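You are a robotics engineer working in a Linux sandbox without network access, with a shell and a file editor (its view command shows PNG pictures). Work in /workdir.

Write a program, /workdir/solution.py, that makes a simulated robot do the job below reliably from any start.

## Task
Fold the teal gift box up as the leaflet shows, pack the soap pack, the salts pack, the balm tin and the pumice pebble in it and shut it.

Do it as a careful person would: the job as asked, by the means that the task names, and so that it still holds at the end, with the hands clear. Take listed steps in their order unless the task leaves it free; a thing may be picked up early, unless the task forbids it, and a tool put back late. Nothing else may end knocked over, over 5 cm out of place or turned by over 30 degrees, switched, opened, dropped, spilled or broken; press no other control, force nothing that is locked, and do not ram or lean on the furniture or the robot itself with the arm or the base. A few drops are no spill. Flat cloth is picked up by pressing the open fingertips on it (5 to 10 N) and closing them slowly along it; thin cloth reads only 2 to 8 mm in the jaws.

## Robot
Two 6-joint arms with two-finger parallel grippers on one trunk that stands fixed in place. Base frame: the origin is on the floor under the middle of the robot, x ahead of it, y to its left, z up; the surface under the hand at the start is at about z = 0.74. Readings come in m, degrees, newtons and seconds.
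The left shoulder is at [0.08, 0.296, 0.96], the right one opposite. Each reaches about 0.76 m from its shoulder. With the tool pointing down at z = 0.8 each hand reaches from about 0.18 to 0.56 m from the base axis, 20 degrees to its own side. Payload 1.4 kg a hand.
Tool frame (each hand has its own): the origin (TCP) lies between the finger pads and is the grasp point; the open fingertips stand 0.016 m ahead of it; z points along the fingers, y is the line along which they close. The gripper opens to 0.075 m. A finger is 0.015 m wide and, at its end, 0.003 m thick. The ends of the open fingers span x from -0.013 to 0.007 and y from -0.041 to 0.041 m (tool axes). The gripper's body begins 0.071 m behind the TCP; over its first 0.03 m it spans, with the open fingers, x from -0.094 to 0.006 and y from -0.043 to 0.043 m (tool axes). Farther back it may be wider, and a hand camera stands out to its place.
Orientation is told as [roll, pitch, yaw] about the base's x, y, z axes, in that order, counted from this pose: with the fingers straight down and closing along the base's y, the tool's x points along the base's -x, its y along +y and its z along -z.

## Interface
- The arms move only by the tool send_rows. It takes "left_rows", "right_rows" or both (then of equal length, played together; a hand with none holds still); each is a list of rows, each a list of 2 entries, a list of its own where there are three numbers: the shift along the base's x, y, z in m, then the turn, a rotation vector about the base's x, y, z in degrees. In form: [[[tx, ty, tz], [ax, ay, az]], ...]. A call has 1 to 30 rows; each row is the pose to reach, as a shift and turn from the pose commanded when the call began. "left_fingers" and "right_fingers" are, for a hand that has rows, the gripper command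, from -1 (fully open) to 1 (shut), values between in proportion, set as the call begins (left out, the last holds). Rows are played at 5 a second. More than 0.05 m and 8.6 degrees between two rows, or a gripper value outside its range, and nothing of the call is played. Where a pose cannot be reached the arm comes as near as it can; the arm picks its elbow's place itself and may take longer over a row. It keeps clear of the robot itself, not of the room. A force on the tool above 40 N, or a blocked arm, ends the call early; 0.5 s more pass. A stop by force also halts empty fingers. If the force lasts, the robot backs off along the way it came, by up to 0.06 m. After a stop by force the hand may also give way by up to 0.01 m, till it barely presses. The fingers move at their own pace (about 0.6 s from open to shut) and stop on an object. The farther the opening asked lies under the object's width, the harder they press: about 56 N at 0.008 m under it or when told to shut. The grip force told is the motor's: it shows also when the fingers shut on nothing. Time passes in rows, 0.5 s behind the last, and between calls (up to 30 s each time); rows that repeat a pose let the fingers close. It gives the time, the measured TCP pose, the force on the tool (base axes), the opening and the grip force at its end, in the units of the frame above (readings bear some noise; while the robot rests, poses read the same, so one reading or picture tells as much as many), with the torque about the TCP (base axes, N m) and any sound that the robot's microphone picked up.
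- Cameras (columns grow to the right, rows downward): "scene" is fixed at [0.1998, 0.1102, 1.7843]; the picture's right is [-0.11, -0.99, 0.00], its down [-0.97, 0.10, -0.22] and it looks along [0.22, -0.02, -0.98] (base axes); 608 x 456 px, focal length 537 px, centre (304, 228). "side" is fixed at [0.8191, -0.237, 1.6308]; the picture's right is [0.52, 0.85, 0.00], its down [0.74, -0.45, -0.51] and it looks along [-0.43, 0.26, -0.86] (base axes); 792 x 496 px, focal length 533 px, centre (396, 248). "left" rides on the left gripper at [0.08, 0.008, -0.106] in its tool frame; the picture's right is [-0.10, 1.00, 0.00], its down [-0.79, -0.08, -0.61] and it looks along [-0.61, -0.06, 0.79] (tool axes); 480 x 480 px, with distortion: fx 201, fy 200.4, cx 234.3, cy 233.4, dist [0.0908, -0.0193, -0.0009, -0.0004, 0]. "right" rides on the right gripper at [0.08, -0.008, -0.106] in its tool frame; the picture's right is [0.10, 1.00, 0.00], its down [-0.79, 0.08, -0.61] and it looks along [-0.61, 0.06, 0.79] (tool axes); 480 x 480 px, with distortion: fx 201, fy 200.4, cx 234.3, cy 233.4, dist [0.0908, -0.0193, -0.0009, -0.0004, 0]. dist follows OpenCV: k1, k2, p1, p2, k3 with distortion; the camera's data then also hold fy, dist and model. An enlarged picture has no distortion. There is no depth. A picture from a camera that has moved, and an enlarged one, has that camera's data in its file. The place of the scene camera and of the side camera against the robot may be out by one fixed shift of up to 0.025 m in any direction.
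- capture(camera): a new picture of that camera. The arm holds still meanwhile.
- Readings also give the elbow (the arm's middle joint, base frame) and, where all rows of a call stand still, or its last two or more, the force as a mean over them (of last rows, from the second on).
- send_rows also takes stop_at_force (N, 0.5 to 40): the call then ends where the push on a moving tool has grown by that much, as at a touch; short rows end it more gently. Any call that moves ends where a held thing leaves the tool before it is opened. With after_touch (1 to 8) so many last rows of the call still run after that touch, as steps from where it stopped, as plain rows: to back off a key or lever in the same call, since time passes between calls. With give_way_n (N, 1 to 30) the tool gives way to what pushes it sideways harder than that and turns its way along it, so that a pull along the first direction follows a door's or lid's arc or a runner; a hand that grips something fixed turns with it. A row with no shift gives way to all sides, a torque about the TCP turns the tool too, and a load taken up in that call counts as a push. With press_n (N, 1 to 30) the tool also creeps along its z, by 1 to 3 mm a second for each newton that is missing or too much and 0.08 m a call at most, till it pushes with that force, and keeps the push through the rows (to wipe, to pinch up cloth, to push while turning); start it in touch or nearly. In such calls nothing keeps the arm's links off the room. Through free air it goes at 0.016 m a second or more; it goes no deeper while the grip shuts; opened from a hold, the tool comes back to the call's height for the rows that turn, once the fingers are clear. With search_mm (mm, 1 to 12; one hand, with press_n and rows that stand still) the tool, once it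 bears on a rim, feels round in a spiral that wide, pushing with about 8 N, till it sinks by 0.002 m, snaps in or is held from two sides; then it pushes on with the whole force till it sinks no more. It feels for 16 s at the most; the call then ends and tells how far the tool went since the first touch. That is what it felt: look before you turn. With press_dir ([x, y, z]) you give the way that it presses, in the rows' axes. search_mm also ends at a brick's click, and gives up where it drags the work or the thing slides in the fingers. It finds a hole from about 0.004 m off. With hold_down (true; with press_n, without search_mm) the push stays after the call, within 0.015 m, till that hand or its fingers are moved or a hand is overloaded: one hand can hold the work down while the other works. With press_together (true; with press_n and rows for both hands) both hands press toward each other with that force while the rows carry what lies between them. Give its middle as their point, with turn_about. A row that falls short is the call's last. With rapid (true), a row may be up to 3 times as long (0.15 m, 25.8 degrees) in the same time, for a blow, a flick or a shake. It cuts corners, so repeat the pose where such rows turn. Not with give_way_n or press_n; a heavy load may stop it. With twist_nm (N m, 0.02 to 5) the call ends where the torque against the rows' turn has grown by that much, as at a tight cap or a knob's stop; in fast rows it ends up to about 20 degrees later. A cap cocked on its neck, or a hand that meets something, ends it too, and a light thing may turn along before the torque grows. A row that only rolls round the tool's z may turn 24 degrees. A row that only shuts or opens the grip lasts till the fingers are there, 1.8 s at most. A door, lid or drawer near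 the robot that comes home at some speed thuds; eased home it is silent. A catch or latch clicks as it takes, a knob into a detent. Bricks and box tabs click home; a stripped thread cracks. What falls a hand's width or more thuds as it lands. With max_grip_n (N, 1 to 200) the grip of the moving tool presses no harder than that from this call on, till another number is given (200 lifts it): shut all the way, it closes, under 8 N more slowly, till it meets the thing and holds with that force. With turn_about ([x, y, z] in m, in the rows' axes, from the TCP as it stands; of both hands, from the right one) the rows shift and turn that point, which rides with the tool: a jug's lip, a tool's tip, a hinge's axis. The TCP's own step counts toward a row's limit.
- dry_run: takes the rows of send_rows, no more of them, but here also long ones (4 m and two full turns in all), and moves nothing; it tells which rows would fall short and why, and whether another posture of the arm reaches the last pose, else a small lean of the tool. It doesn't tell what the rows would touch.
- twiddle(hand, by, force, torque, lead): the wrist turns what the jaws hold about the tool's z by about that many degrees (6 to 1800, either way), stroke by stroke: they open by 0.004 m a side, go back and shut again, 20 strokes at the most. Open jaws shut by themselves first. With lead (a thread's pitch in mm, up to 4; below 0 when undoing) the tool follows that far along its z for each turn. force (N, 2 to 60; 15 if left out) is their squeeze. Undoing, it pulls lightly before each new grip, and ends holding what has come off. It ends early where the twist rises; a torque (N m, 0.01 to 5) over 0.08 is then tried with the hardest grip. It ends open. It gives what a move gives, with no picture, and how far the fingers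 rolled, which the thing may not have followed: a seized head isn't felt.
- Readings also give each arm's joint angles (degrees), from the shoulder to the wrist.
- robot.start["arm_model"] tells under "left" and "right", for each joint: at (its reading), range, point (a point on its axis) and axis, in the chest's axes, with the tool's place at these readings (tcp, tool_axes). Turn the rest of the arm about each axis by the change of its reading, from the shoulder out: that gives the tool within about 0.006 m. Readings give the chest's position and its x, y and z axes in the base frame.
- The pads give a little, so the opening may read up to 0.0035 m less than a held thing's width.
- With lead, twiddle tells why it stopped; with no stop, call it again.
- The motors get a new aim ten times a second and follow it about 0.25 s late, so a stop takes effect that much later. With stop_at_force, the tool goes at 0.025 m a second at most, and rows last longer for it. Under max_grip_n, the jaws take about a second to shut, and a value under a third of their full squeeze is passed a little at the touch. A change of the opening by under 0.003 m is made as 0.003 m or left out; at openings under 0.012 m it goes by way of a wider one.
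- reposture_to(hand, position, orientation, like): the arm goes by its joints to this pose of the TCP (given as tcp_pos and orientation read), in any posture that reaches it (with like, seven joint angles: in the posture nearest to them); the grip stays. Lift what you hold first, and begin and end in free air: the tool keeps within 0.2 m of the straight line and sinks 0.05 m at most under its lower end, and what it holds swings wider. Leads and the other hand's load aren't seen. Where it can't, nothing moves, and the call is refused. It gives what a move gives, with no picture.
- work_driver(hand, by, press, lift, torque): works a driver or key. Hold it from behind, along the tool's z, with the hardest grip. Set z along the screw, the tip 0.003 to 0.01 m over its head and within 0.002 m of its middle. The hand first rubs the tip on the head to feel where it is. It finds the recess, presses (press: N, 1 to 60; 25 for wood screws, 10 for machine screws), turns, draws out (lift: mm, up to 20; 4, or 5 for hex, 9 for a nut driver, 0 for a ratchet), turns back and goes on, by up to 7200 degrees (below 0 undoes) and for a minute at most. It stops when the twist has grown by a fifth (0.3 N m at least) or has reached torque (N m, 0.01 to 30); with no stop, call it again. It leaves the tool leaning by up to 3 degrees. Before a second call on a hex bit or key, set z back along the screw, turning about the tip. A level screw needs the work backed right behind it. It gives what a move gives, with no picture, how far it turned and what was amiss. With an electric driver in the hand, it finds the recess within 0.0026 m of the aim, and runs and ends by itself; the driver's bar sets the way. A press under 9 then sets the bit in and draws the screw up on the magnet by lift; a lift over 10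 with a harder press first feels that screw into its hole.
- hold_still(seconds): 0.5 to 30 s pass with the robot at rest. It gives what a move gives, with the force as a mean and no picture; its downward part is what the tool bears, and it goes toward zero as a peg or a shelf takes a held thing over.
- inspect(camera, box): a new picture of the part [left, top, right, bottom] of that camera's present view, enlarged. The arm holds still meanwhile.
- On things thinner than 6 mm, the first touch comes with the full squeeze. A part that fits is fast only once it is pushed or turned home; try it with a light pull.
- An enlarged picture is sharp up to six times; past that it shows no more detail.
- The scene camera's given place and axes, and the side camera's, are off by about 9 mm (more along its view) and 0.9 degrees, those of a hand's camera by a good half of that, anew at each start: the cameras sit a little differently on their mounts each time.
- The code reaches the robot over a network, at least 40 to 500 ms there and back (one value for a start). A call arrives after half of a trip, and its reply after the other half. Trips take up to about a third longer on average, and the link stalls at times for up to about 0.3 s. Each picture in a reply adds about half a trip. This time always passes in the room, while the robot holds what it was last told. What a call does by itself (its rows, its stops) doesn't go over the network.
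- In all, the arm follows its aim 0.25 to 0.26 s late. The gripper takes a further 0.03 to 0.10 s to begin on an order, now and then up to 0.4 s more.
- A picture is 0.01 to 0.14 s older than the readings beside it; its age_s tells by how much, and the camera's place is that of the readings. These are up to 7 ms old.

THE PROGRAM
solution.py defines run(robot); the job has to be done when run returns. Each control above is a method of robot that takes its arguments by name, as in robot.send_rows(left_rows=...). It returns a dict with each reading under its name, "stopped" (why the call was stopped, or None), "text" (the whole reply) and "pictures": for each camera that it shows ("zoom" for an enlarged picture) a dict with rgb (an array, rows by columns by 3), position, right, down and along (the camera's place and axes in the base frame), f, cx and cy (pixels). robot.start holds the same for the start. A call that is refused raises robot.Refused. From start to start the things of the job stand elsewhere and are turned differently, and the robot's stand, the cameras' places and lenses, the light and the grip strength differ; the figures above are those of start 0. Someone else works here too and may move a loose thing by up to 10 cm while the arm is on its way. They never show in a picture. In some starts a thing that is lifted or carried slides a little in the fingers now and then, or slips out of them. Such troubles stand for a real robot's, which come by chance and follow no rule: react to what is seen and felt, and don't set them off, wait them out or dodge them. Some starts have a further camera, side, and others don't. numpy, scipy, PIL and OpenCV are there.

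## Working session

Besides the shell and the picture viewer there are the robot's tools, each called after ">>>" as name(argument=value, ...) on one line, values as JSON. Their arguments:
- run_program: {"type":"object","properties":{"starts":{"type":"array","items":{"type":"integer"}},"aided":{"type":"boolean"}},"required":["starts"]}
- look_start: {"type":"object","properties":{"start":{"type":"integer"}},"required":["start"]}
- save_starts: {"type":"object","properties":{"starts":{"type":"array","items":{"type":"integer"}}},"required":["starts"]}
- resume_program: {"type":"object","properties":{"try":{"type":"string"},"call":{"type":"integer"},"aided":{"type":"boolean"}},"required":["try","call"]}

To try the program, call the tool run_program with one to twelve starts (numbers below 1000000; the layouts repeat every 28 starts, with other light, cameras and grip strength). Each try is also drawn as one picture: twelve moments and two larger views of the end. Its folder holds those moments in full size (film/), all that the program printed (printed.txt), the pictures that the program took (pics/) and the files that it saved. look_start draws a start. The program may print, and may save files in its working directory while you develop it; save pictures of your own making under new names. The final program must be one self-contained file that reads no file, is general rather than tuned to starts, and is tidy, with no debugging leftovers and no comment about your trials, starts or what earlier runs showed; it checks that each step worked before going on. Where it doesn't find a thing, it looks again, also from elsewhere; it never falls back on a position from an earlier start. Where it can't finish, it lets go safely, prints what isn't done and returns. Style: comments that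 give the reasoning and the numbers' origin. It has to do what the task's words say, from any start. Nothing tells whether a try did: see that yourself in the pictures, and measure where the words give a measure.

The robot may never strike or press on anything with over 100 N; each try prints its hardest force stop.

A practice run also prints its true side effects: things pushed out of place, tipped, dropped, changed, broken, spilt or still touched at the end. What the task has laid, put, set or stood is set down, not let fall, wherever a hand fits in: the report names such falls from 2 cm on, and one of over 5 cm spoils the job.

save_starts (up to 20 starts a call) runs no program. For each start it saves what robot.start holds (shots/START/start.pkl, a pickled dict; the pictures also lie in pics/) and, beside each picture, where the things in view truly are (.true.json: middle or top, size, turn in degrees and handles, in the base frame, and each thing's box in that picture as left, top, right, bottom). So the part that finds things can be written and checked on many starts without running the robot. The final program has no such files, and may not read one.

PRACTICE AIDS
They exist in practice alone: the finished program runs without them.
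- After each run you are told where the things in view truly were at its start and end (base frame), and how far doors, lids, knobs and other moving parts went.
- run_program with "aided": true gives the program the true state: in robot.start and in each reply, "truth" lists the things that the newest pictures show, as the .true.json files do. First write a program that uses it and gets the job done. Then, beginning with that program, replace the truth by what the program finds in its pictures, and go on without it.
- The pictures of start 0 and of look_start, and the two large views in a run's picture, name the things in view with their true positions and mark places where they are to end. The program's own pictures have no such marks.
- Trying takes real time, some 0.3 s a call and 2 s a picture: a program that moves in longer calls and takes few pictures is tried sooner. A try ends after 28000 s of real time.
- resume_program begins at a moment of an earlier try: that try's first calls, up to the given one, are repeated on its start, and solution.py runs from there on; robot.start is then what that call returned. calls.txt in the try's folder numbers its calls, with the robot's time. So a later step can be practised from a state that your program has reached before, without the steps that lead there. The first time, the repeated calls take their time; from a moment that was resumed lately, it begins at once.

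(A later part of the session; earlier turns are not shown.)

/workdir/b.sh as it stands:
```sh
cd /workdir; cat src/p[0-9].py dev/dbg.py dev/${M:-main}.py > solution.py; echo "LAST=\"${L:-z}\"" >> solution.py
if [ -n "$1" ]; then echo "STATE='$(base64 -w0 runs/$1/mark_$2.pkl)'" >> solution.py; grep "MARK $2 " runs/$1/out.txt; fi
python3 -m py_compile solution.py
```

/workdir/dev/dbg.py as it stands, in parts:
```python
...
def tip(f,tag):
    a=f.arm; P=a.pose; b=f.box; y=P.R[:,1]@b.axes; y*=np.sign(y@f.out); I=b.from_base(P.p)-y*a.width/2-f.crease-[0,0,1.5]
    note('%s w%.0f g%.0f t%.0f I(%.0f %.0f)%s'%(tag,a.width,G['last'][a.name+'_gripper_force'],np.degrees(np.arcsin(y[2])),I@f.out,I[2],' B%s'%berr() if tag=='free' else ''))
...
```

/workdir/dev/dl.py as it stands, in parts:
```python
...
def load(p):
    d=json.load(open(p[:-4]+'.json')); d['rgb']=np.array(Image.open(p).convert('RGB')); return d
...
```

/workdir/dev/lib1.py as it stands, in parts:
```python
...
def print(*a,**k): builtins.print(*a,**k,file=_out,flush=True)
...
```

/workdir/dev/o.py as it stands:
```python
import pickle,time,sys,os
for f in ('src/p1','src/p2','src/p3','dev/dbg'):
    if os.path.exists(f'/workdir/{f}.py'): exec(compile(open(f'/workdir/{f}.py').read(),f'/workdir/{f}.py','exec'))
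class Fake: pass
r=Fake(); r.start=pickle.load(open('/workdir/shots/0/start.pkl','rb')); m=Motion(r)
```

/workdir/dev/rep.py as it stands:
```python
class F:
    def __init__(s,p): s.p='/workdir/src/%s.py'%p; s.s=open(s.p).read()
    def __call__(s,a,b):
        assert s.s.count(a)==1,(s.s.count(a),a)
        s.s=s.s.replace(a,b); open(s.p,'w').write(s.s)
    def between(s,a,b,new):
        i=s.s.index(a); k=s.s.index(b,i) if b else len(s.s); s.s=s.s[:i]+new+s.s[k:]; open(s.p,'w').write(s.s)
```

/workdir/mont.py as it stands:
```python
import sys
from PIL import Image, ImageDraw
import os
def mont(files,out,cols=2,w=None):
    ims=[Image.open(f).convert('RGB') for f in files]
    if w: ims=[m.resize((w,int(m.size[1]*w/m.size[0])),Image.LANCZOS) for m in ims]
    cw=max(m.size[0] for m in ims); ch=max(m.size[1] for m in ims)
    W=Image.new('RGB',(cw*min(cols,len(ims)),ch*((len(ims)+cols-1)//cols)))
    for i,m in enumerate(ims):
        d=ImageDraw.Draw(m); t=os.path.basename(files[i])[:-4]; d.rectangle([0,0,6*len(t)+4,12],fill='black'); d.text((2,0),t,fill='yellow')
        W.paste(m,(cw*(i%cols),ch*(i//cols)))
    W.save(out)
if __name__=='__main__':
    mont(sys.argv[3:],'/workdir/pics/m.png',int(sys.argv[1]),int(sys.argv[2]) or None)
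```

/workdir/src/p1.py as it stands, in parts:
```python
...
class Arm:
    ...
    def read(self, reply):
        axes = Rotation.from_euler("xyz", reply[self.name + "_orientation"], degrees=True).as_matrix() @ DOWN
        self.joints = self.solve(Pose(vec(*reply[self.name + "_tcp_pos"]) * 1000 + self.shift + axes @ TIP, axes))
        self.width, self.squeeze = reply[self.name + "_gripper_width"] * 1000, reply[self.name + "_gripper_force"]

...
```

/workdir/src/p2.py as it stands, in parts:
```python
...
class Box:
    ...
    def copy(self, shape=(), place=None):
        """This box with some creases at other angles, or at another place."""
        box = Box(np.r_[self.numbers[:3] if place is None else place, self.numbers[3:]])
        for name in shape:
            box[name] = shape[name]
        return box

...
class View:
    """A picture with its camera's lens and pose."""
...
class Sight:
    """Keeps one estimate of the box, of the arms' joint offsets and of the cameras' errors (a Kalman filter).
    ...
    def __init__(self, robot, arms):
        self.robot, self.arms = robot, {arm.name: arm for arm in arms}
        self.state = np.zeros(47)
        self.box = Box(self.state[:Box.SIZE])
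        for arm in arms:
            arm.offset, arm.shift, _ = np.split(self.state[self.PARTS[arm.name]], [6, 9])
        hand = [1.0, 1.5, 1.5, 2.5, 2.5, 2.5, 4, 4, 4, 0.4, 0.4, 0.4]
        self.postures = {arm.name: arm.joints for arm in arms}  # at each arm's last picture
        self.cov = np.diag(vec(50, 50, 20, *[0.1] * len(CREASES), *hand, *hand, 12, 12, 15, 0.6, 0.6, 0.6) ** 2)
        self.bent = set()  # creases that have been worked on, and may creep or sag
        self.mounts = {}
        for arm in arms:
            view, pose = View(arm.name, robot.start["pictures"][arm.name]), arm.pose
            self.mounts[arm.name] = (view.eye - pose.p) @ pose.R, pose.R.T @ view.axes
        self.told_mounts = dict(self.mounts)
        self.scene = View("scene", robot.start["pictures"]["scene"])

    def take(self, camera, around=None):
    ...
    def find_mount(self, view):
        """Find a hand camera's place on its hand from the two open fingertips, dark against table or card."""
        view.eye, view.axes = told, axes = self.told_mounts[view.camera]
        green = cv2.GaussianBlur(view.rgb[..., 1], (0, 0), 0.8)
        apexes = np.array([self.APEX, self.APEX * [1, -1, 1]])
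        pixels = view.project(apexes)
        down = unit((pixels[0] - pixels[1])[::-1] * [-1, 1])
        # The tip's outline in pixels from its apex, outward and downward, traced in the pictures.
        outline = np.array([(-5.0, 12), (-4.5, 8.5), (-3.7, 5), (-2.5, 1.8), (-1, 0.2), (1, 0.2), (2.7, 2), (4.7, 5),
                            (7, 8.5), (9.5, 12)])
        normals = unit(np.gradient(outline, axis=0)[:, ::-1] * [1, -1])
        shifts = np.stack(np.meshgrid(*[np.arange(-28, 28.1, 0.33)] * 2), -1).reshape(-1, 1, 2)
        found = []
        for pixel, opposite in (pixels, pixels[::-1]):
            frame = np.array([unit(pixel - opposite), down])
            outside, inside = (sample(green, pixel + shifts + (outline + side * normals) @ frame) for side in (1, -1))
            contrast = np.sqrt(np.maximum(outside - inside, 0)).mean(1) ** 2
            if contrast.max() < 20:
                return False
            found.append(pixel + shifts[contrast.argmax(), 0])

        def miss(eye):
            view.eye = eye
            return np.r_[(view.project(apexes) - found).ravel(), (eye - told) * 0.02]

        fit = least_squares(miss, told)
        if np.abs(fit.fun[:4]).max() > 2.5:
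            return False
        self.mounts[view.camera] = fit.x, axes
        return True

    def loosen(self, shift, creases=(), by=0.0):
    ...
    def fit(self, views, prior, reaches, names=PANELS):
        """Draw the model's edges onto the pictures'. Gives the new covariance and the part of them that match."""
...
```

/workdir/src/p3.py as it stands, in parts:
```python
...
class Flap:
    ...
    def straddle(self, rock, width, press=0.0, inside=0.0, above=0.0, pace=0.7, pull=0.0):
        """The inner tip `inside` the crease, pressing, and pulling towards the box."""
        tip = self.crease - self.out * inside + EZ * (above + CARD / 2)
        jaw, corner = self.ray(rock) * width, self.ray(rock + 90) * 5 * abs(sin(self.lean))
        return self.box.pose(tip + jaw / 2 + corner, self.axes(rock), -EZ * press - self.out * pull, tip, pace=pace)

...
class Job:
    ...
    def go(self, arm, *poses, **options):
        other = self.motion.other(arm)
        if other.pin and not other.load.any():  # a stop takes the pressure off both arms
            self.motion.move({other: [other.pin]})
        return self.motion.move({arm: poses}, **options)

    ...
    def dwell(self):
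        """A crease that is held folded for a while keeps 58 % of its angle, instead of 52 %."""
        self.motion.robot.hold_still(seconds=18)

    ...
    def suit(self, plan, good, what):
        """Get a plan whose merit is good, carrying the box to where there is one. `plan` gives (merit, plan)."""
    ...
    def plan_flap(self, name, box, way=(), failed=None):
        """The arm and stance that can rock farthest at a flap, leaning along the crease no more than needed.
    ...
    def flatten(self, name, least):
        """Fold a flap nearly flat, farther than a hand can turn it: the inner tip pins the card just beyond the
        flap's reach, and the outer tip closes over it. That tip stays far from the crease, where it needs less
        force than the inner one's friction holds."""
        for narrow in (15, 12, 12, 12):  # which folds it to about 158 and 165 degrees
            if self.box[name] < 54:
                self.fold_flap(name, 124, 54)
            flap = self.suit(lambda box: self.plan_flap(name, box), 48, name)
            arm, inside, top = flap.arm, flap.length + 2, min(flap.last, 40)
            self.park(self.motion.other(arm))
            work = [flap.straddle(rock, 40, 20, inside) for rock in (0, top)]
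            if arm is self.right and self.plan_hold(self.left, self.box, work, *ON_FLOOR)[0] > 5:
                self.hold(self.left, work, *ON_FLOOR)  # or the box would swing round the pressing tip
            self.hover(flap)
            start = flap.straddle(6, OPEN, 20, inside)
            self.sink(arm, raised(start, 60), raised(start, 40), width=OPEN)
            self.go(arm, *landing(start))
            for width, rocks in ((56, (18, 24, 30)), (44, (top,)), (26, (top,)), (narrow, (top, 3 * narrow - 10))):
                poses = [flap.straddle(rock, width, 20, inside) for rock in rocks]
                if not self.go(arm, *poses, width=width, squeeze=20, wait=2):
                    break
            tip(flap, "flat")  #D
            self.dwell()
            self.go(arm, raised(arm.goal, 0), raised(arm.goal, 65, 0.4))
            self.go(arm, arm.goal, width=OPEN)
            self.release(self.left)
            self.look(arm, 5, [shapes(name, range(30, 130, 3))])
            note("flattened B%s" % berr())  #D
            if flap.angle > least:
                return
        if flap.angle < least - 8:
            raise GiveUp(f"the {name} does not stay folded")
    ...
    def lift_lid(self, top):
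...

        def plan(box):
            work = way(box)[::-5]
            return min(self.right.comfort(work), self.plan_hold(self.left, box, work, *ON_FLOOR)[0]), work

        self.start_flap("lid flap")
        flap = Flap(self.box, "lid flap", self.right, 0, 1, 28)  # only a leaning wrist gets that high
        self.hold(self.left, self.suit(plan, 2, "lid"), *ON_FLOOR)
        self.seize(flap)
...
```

```bash
cd /workdir && cp src/p2.py bak/p2_096.py && cat > /tmp/e.py <<'EOF'
exec(open('/workdir/dev/rep.py').read()); rep=F('p2')
rep('''        """Find a hand camera's place on its hand from the two open fingertips, dark against table or card."""
''','''        """Find a hand camera's place on its hand from the two open fingertips, dark against table or card.

        A speckled or printed thing behind a tip can look like the tip, but not at the same pixels in each picture.
        So all of that camera's pictures so far have their say.
        """
''')
rep('''        found = []
        for pixel, opposite in (pixels, pixels[::-1]):
''','''        contrasts = []
        for pixel, opposite in (pixels, pixels[::-1]):
''')
rep('''            contrast = np.sqrt(np.maximum(outside - inside, 0)).mean(1) ** 2
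            if contrast.max() < 20:
                return False
            found.append(pixel + shifts[contrast.argmax(), 0])
''','''            contrasts.append(np.sqrt(np.maximum(outside - inside, 0)).mean(1) ** 2)
        self.contrasts[view.camera].append(contrasts)
        contrast = np.expm1(np.log1p(self.contrasts[view.camera]).mean(0))
        found = pixels + shifts[contrast.argmax(1), 0]
''')
rep('''        if np.abs(fit.fun[:4]).max() > 2.5:
            return False
        self.mounts[view.camera] = fit.x, axes
        return True
''','''        if contrast.max(1).min() > 20 and np.abs(fit.fun[:4]).max() < 2.5:
            self.mounts[view.camera] = fit.x, axes
''')
rep('''        self.told_mounts = dict(self.mounts)
''','''        self.told_mounts = dict(self.mounts)
        self.contrasts = {arm.name: [] for arm in arms}  # for each picture, how much each pixel looks like a fingertip
''')
EOF
python3 /tmp/e.py; cat > dev/k1.py <<'EOF'
exec(open('dev/o.py').read())
import json,glob
New=Sight
O={}; exec(open('src/p1.py').read()+open('bak/p2_096.py').read(),O); Old=O['Sight']
def pic(f):
    d=json.load(open(f[:-4]+'.json')); d['rgb']=cv2.imread(f)[...,::-1].copy(); return d
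d0=pickle.load(open('runs/097_start104/mark_c.pkl','rb'))
class S0: APEX=Sight.APEX
n=0
for run in sorted(glob.glob('runs/0[89]*_*')):
  d=pickle.load(open(run+'/mark_a.pkl','rb')) if os.path.exists(run+'/mark_a.pkl') else d0
  if not os.path.exists(run+'/pics/002_scene.png') or not d.get('tm'): continue
  for cam in('left','right'):
    out=[];new=[]; t=S0(); t.told_mounts=d['tm']; t.mounts={}; t.contrasts={cam:[]}
    for f in sorted(glob.glob(run+'/pics/*_%s.png'%cam))[1:4]:
        s=S0(); s.told_mounts=d['tm']; s.mounts={}
        out.append(s.mounts[cam][0]-d['tm'][cam][0] if Old.find_mount(s,View(cam,pic(f))) else np.full(3,np.nan))
        t.mounts={}; New.find_mount(t,View(cam,pic(f))); new.append(t.mounts[cam][0]-d['tm'][cam][0] if t.mounts else np.full(3,np.nan))
    n+=1
    if not np.ptp(out+new,axis=0).max()<2: print(run[5:],cam[0],*[o[2].round(1) for o in out],'| new',*[o[2].round(1) for o in new])
print(n)
EOF
python3 dev/k1.py
```

```text
089_start43 l -2.4 -2.4 nan | new -2.4 -2.4 -2.9
089_start48 l -7.1 nan nan | new -7.1 -7.1 nan
090_start43 l -2.4 -2.4 nan | new -2.4 -2.4 -2.6
095_start43 l -2.4 -2.4 nan | new -2.4 -2.4 -2.5
095_start48 l -7.1 nan nan | new -7.1 -7.1 nan
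096_start104 l 4.5 4.4 -12.5 | new 4.5 4.4 nan
097_start104 l 4.5 4.4 nan | new 4.5 4.5 nan
16
```

```bash
cd /workdir && python3 - <<'EOF'
exec(open('/workdir/dev/rep.py').read()); rep=F('p2')
rep("np.expm1(np.log1p(self.contrasts[view.camera]).mean(0))","np.mean(self.contrasts[view.camera], 0)")
EOF
sed -i "s#not os.path.exists(run+'/pics/002_scene.png')#not glob.glob(run+'/pics/00[1-4]_scene.png')#; s#runs/0\[89\]#runs/0[4-9]#" dev/k1.py; python3 dev/k1.py; du -sh runs
```

```text
044_start15 l 5.8 5.3 nan | new 5.8 5.8 5.8
045_start15 l 5.8 5.3 nan | new 5.8 5.8 5.8
049_start15 l 5.8 5.3 nan | new 5.8 5.8 5.8
050_start15 l 5.6 5.6 nan | new 5.6 5.6 5.6
080_start24 l 0.9 0.9 -3.1 | new 0.9 0.9 0.6
080_start24 r -3.8 -3.8 nan | new -3.8 -3.8 -3.8
087_start24 l 0.9 0.9 -3.9 | new 0.9 0.9 0.6
087_start24 r -3.8 -3.8 nan | new -3.8 -3.8 -3.8
088_start24 r -3.8 -3.8 nan | new -3.8 -3.8 -3.8
6.3G	runsTraceback (most recent call last):
  File "/workdir/dev/k1.py", line 20, in <module>
    if not np.ptp(out+new,axis=0).max()<2: print(run[5:],cam[0],*[o[2].round(1) for o in out],'| new',*[o[2].round(1) for o in new])
           ~~~~~~^^^^^^^^^^^^^^^^
    return _methods._ptp(a, axis=axis, out=out, **kwargs)
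           ~~~~~~~~~~~~~^^^^^^^^^^^^^^^^^^^^^^^^^^^^^^^^^
    umr_maximum(a, axis, None, out, keepdims),
    ~~~~~~~~~~~^^^^^^^^^^^^^^^^^^^^^^^^^^^^^^
ValueError: zero-size array to reduction operation maximum which has no identity
```

```bash
cd /workdir && sed -i "s#    if not np.ptp#    if out and not np.ptp#; s#runs/0\[4-9\]#runs/0[89]#" dev/k1.py; python3 dev/k1.py | tail -n +6; ls runs/096_start103/pics | head -20 | tr '\n' ' '; ls runs/096_start10*/pics -d | wc -l
```

```text
089_start36 l 2.2 2.1 nan | new 2.2 2.1 2.1
089_start36 r -5.5 -5.5 -7.8 | new -5.5 -5.5 -5.5
089_start40 l 3.4 3.4 nan | new 3.4 3.4 3.4
089_start43 l -2.4 -2.4 nan | new -2.4 -2.4 -2.4
089_start48 l -7.1 nan nan | new -7.1 -7.1 -7.1
090_start31 l 2.9 nan 3.3 | new 2.9 3.3 3.4
090_start39 l -10.2 -10.4 nan | new -10.2 -10.3 -10.7
090_start43 l -2.4 -2.4 nan | new -2.4 -2.4 -2.4
090_start46 l 5.3 5.3 nan | new 5.3 5.3 5.4
090_start46 r 8.8 8.8 nan | new 8.8 8.8 8.5
090_start49 l 1.6 1.6 nan | new 1.6 1.6 1.7
090_start53 l -1.5 -1.2 nan | new -1.5 -1.6 -1.5
095_start39 l -10.2 -10.3 -16.0 | new -10.2 -10.3 -10.3
095_start43 l -2.4 -2.4 nan | new -2.4 -2.4 -2.4
095_start48 l -7.1 nan nan | new -7.1 -7.1 -7.1
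095_start49 l 1.6 1.6 nan | new 1.6 1.6 1.6
095_start53 l -1.5 -1.2 -9.6 | new -1.5 -1.5 -1.5
096_start102 l -1.0 -1.0 -4.3 | new -1.0 -1.0 -1.0
096_start103 l -2.0 -2.0 -13.4 | new -2.0 -2.0 -2.0
096_start104 l 4.5 4.4 -12.5 | new 4.5 4.5 4.5
096_start107 r nan 4.9 4.9 | new nan 4.9 4.9
096_start109 l -1.2 nan nan | new -1.2 -1.2 -1.2
096_start110 l 10.4 10.3 nan | new 10.4 10.4 10.4
097_start104 l 4.5 4.4 nan | new 4.5 4.5 4.5
140
000_left.json 000_left.png 000_right.json 000_right.png 000_scene.json 000_scene.png 000_side.json 000_side.png 004_scene.json 004_scene.png 006_left.json 006_left.png 007_right.json 007_right.png 010_left.json 010_left.png 011_right.json 011_right.png 013_left.json 013_left.png 10
```

```bash
cd /workdir; cat > seq.sh <<'EOF'
# compact call sequence of a run: seq.sh rundir from to
sed -n "${2},${3}p" /workdir/runs/$1/calls.txt | awk '{d=$2-p;p=$2; printf "%s%s", substr($4,1,1)=="s"?sprintf("%.1f",d):substr($4,1,1), ($4=="capture")?" <"$1">\n":" "}'
EOF
chmod +x seq.sh; grep hold_still runs/096_start105/calls.txt | awk '{printf "%s@%s ",$1,$2}'; echo; ls runs/096_start105/pics | grep png | sed -n '/^[456]/p' | tr -d '\n' | sed 's/.png/ /g; s/_zoom/z/g; s/_right/r/g; s/_left/l/g'
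```

```text
71@144.2 136@282.1 154@337.9 173@390.1 246@538.8 264@590.4 299@670.2 434@930.4 503@1096.3 525@1161.3 547@1226.6 569@1292.4 607@1387.3 742@1659.8 745@1685.2 
417z 419z 420l 423z 424r 433z 434r 436z 437r 449z 450r 454z 455r 465z 466r 470z 471l 474z 475r 487z 488r 492z 493r 500z 502z 505z 506r 508z 509r 516z 517r 524z 525r 528z 529r 539z 540r 543z 544l 548z 549r 560z 561r 566z 567l 571z 572r 583z 584r 589z 590l 594z 595r 606z 607r 612z 613l 617z 618r 629z 630r 635z 636r 642z 645z 646r 650z 651l 654z 655r 667z 668r 672z 673r 682z 683r 685z 686z 687z 688z 690l 696z 
```

```bash
cd /workdir && d=runs/096_start105/pics; python3 mont.py 4 380 $d/548_zoom.png $d/549_right.png $d/560_zoom.png $d/561_right.png $d/583_zoom.png $d/584_right.png $d/629_zoom.png $d/630_right.png $d/654_zoom.png $d/655_right.png $d/667_zoom.png $d/668_right.png; ./seq.sh 096_start105 485 615
```

```text
1043.4 1.4 1.0 i c <489>
6.6 6.6 i c <493>
2.7 6.6 0.8 i c <498>
1.7 2.6 2.3 1.4 h 1.0 1.6 1.0 1.2 i c <509>
7.0 0.7 8.2 6.6 i c <515>
2.8 6.6 0.7 i c <520>
1.7 2.6 2.9 1.3 h 1.1 1.6 1.0 1.1 i c <531>
7.2 1.0 8.5 6.6 i c <537>
2.7 6.6 0.8 i c <542>
1.7 2.5 2.4 1.3 h 1.0 1.7 0.9 1.2 i c <553>
7.0 1.0 8.4 6.6 i c <559>
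2.7 6.6 1.0 i c <564>
1.7 2.6 2.8 1.4 h 1.0 1.8 1.0 1.1 i c <575>
6.9 6.6 1.0 10.0 i c <581>
2.0 1.1 2.1 1.6 3.2 i 1.1 1.2 i c <591>
6.3 6.6 1.2 i c <596>
2.7 6.2 i c <600>
1.7 2.6 2.4 1.3 1.3 1.4 h 2.0 1.1 1.2 i c <612>
7.0 1.4 6.0 
```

View /workdir/pics/m.png

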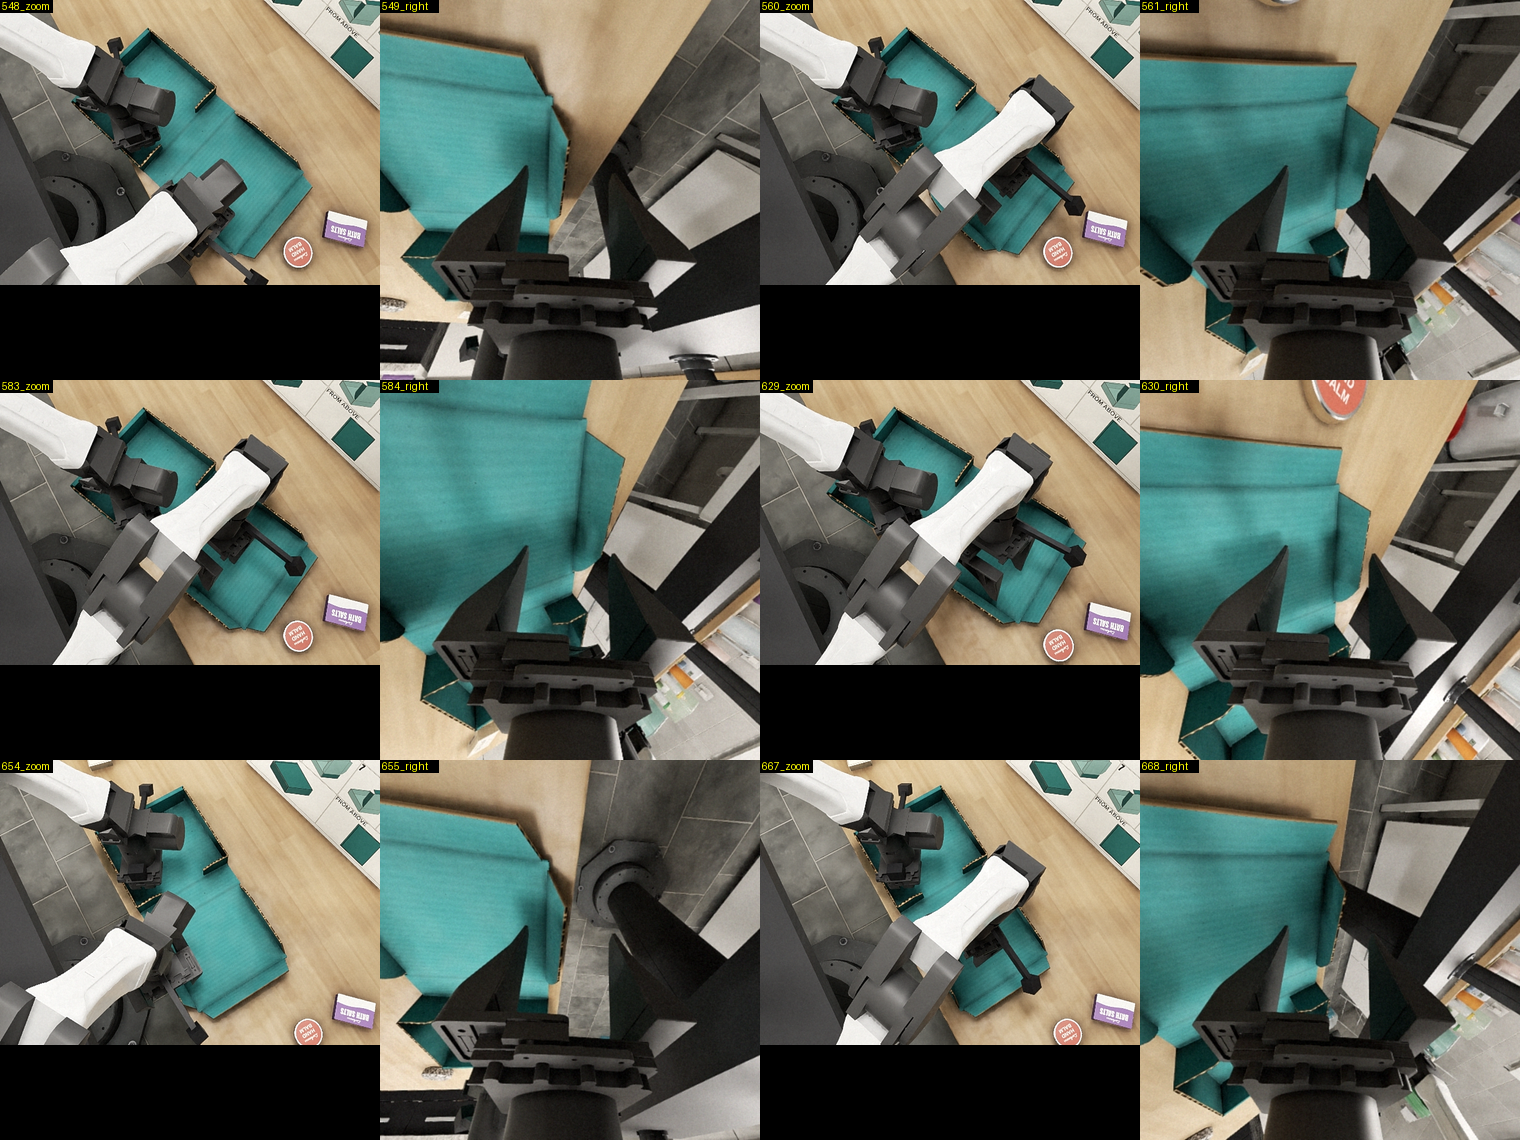

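```bash
cd /workdir && cat > solution.py <<'EOF'
import cv2,numpy as np
def run(robot):
    s=robot.start
    f=open('out.txt','w'); print('\n'.join(l for l in s['text'].split('\n') if not l.startswith(('chest','truth'))),file=f)
    cv2.imwrite('a.png',robot.capture(camera='right')['pictures']['right']['rgb'][...,::-1])
    cv2.imwrite('b.png',robot.capture(camera='left')['pictures']['left']['rgb'][...,::-1])
    for cam in('scene','side'):
      try:
        r=robot.capture(camera=cam); c=r['pictures'][cam]; d=np.array(s['right_tcp_pos'])+[0,0.03,.05]-c['position']; z=d@c['along']
        u=d@c['right']/z*c['f']+c['cx']; v=d@c['down']/z*c['f']+c['cy']
        cv2.imwrite(cam+'.png',robot.inspect(camera=cam,box=[int(u-110),int(v-100),int(u+110),int(v+80)])['pictures']['zoom']['rgb'][...,::-1])
      except Exception as e: print(e,file=f)
    print([(t['name'][14:],t['now']) for t in r['truth'] if 'now' in t],file=f); f.close()
EOF
```

```text
(no output)
```

>>> resume_program(try="096_start105", call=502, aided=true)

```text
start 105: the program ran to its end; ended at 1078 s after 6 calls; force stops 1, the hardest at 47 N; side effects: gift box is still touched; gift box lid is still touched; gift box right dust is still touched; picture: runs/099_start105/film.png
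truly, at the start (base frame, m): teal gift box middle [0.487, 0.107, 0.741], turned 163.0 degrees; soap pack middle [0.425, 0.346, 0.751], turned -93.0 degrees; teal gift box inside top [0.487, 0.106, 0.743], turned 163.0 degrees; salts pack middle [0.583, -0.395, 0.751], turned 135.0 degrees; balm tin middle [0.486, -0.381, 0.75], turned 177.0 degrees; pumice pebble middle [0.624, 0.339, 0.751], turned 159.0 degrees; teal gift box right lid wing middle [0.31, -0.078, 0.741], turned to 0.0 degrees (shut 90.0, open 0.0); teal gift box lid middle [0.421, -0.109, 0.741], turned to 0.0 degrees (shut 90.0, open 0.0); teal gift box lid flap middle [0.39, -0.21, 0.741], turned to 0.0 degrees (shut 90.0, open 0.0); teal gift box right side middle [0.367, 0.144, 0.741], turned to 0.0 degrees (shut 90.0, open 0.0); teal gift box right back ear middle [0.334, 0.034, 0.741], turned to 0.0 degrees (shut 90.0, open 0.0); teal gift box back wall middle [0.453, -0.003, 0.741], turned to -0.0 degrees (shut 90.0, open 0.0); teal gift box right front ear middle [0.402, 0.256, 0.741], turned to -0.0 degrees (shut 90.0, open 0.0); teal gift box left lid wing middle [0.531, -0.146, 0.741], turned to 0.0 degrees (shut 90.0, open 0.0); teal gift box front wall middle [0.521, 0.218, 0.741], turned to -0.0 degrees (shut 90.0, open 0.0); teal gift box left back ear middle [0.574, -0.039, 0.741], turned to 0.0 degrees (shut 90.0, open 0.0)
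truly, at the end (base frame, m): teal gift box middle [0.394, -0.004, 0.741], turned -163.0 degrees; soap pack middle [0.418, 0.347, 0.751], turned -103.0 degrees; teal gift box inside top [0.395, -0.005, 0.743], turned -163.0 degrees; salts pack middle [0.583, -0.395, 0.751], turned 135.0 degrees; balm tin middle [0.488, -0.383, 0.75], turned 178.0 degrees; pumice pebble middle [0.624, 0.339, 0.751], turned 159.0 degrees; teal gift box right lid wing middle [0.377, -0.249, 0.759], turned to 113.2 degrees (shut 90.0, open 0.0); teal gift box right side middle [0.297, -0.034, 0.766], turned to 89.2 degrees (shut 90.0, open 0.0); teal gift box lid middle [0.462, -0.22, 0.741], turned to -0.0 degrees (shut 90.0, open 0.0); teal gift box right back ear middle [0.349, -0.109, 0.766], turned to 92.7 degrees (shut 90.0, open 0.0); teal gift box lid flap middle [0.491, -0.315, 0.756], turned to 47.3 degrees (shut 90.0, open 0.0); teal gift box inner wall middle [0.369, 0.077, 0.766], turned to 91.5 degrees (shut 90.0, open 0.0); teal gift box back wall middle [0.429, -0.114, 0.741], turned to -0.0 degrees (shut 90.0, open 0.0); teal gift box front wall middle [0.367, 0.084, 0.766], turned to 89.4 degrees (shut 90.0, open 0.0); teal gift box wall top middle [0.368, 0.081, 0.79], turned to 87.6 degrees (shut 90.0, open 0.0); teal gift box left back ear middle [0.492, -0.065, 0.766], turned to 92.3 degrees (shut 90.0, open 0.0)
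truly, parts that move: teal gift box right lid wing turns from 90 (shut) to 0 (open) degrees: 0 at the start, 0 to 120.1 on the way, 113.2 at the end; teal gift box lid turns from 90 (shut) to 0 (open) degrees: 0 at the start, -1.6 to 7.8 on the way, -0 at the end; teal gift box lid flap turns from 90 (shut) to 0 (open) degrees: 0 at the start, 0 to 88.1 on the way, 47.3 at the end; teal gift box right side turns from 90 (shut) to 0 (open) degrees: 0 at the start, 0 to 144.5 on the way, 89.2 at the end; teal gift box right back ear turns from 90 (shut) to 0 (open) degrees: 0 at the start, -19.7 to 156.5 on the way, 92.7 at the end; teal gift box back wall turns from 90 (shut) to 0 (open) degrees: -0 at the start, -2.7 to 80 on the way, -0 at the end; teal gift box right front ear turns from 90 (shut) to 0 (open) degrees: -0 at the start, -19.4 to 145.8 on the way, 89.6 at the end; teal gift box left lid wing turns from 90 (shut) to 0 (open) degrees: 0 at the start, -0.1 to 157.2 on the way, 92.4 at the end
```

```bash
cd /workdir && d=runs/099_start105; cut -c1-250 $d/out.txt; python3 mont.py 3 500 $d/a.png $d/b.png $d/s*.png $(ls $d/film/* | tail -3 | head -1); grep -h -B3 -A3 '>>.*force\|>>.* N' runs/095_*/out.txt | grep -B3 -A3 ' flat w' | cut -c1-130 | head -50
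```

```text
clock: 1077.8
left_tcp_pos: [0.3719, -0.0398, 0.7656]
left_orientation: [10.5, -12.6, -109.3]
left_contact_force: [-0.5, 1.4, 1.3]
left_mean force: [0.88, -1.83, 5.53]
left_moment: [-0.07, 0.03, 0.03]
left_gripper_width: 0.0
left_gripper_force: 39.3
left_joint angles: [50.2, 45.5, 0.0, 91.7, 27.3, 84.8, -57.2]
left_elbow: [0.1932, 0.14, 1.145]
right_tcp_pos: [0.4054, -0.2693, 0.7634]
right_orientation: [35.2, 0.2, 102.5]
right_contact_force: [2.4, 0.5, 5.3]
right_mean force: [-12.35, -2.69, 26.48]
right_moment: [0.35, -1.31, 0.1]
right_gripper_width: 0.0433
right_gripper_force: 0.0
right_joint angles: [12.4, 64.2, 0.0, 66.7, 84.3, 90.2, -89.9]
right_elbow: [0.312, -0.2439, 1.075]
right joints allow a turn about the tool's z of: [40.0, -20.0]
stops so far: 1, the hardest at 47 N
stopped in row 4 (right hand): the force on the tool passed its limit at 47 N (the readings are from after the stop); the commanded pose is now the measured one
[('right lid wing', 113.2), ('right side', 89.2), ('lid', -0.0), ('right back ear', 92.7), ('lid flap', 47.3), ('inner wall', 91.5), ('back wall', -0.0), ('front wall', 89.4), ('right front ear', 89.6), ('wall top', 87.6)]
  >> 427 row 4 (right):  54 N 
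  >> 428 row 4 (right):  50 N 
  >> 429 row 4 (right):  49 N 
429 flat w16 g1 t35 I(-52 1) bw7/8 nW128/64
434 LOST 0.15 bw9/8 l-3/0 nW70/64
437 flattened B[6 2 0] bw?/7 fs?/90 fbe?/94 fW?/93 ns?/90 nfe?/90 nbe92/4 nW70/69
--
--
450 carried [423.1  51.2  -0.7] to [420.  50.   0.] B[6 3 1] iw?/90 lf86/89 nfe90/90
454 free B[7 2 0] bw9/8 lf49/50 nbe92/5
  >> 462 row 3 (right):  40 N 
463 flat w11 g0 t26 I(-38 -3) lf49/49 nW167/70
468 flattened B[7 2 0] lf49/50 nW100/101
MARK j 468 T1065 [420.  64.   7.]
468 flap lid flap right c[   0.  -312.6] f[-1.  0.] lean 0 0..30 
```

View /workdir/pics/m.png

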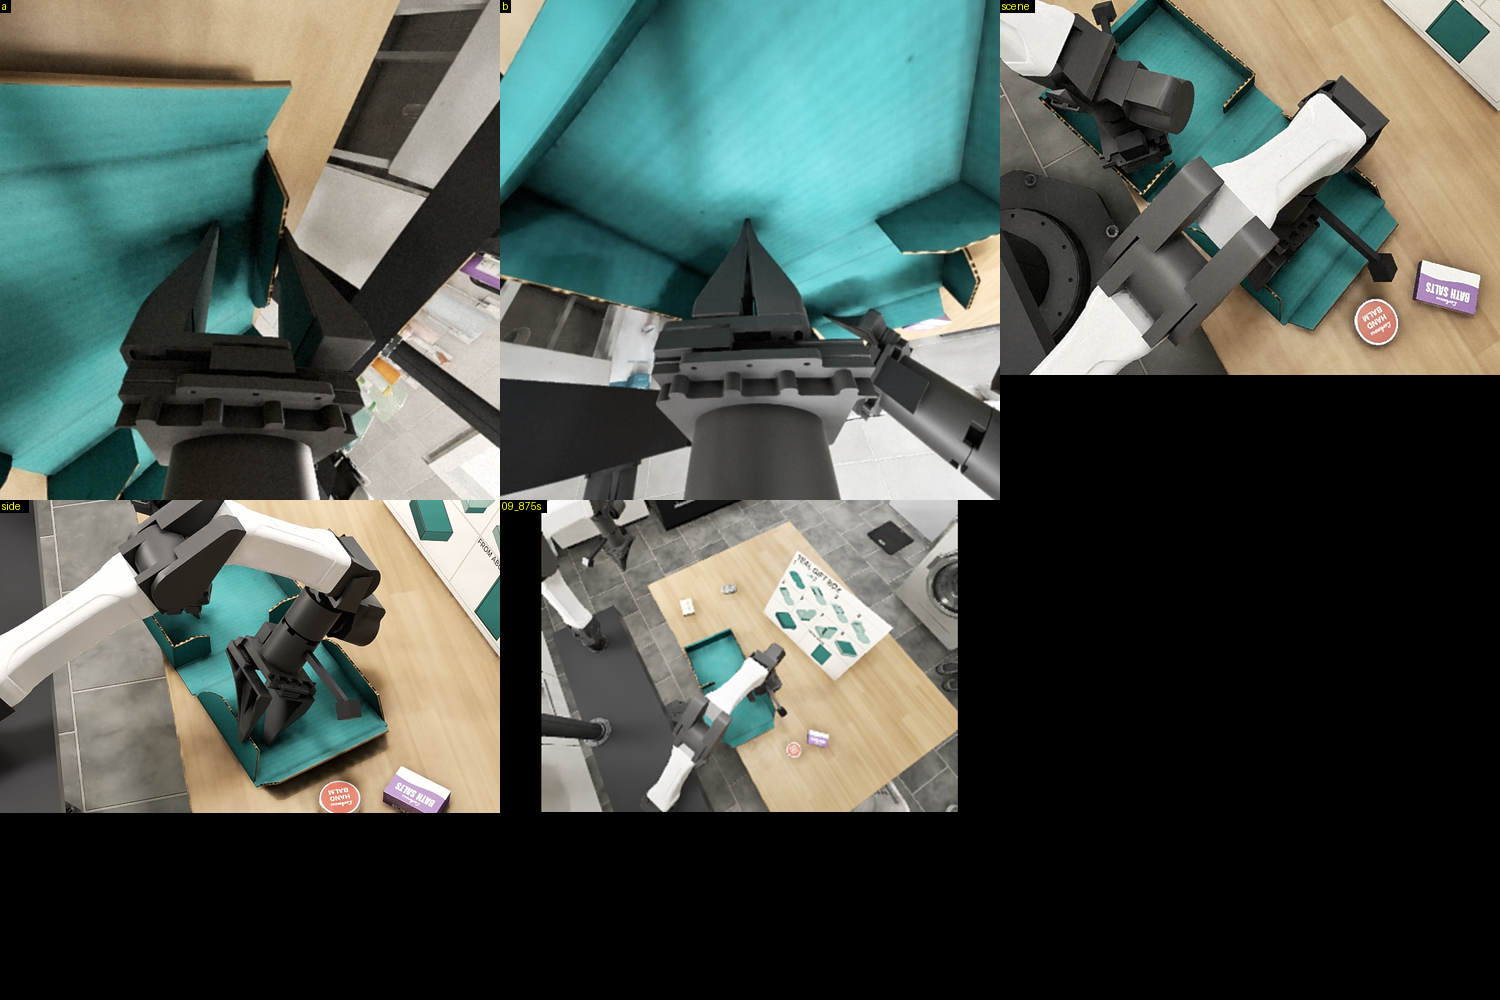

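```bash
cd /workdir && grep -h 'MARK [hij] ' runs/095_*/out.txt | awk '{printf "%s:%s ", $2,$NF} $2=="j"{print ""}'; sed -n '/def flatten/,/raise GiveUp/p' src/p3.py | tail -28 | head -3 >/dev/null; cat > /tmp/e.py <<'EOF'
exec(open('/workdir/dev/rep.py').read()); rep=F('p3')
rep('''        for narrow in (15, 12, 12, 12):  # which folds it to about 158 and 165 degrees
''','''        def plan(box):
            merit, stance = self.plan_flap(name, box)
            return min(merit, 60 - box.numbers[2]), stance  # past 12 degrees of yaw, the wrist rocks to its stop

        press = 20
        for narrow in (15, 12, 12, 12):  # which folds it to about 158 and 165 degrees
''')
rep('''self.suit(lambda box: self.plan_flap(name, box), 48, name)''','''self.suit(plan, 48, name)''')
rep('''[flap.straddle(rock, 40, 20, inside) for rock in (0, top)]''','''[flap.straddle(rock, 40, press, inside) for rock in (0, top)]''')
rep('''flap.straddle(6, OPEN, 20, inside)''','''flap.straddle(6, OPEN, press, inside)''')
rep('''                poses = [flap.straddle(rock, width, 20, inside) for rock in rocks]
                if not self.go(arm, *poses, width=width, squeeze=20, wait=2):
                    break
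            tip(flap, "flat")  #D
            self.dwell()
''','''                poses = [flap.straddle(rock, width, press, inside) for rock in rocks]
                if not self.go(arm, *poses, width=width, squeeze=20, wait=2):
                    press -= 2.5  # the joints' friction adds to the force at which the robot stops
                    break
            else:
                tip(flap, "flat")  #D
                self.dwell()
''')
EOF
python3 /tmp/e.py; (export OPENBLAS_NUM_THREADS=1; python3 dev/f.py 9 2>&1 | tail -3 | cut -c1-200); ./b.sh
```

```text
h:-5.] i:-14.] j:11.] 
h:-4.] i:-13.] j:-3.] 
h:-6.] i:-15.] j:9.] 
h:-9.] i:-17.] j:-10.] 
h:-5.] i:-14.] j:21.] 
h:-6.] i:-17.] j:19.] 
h:-6.] i:-14.] j:-6.] 
h:-6.] i:-16.] j:23.] 
h:-6.] i:-15.] j:18.] 
h:-5.] i:-13.] j:7.] 
h:-6.] i:-15.] j:-6.] 
h:-4.] i:-10.] j:23.] 
9 ok 294.0 [434.  50.  -6.] T830  near side[406  50 -13] far side[406  50   0] front wall[406  50  -6] R[406  50  -6] near wing[434  50  -6]
```

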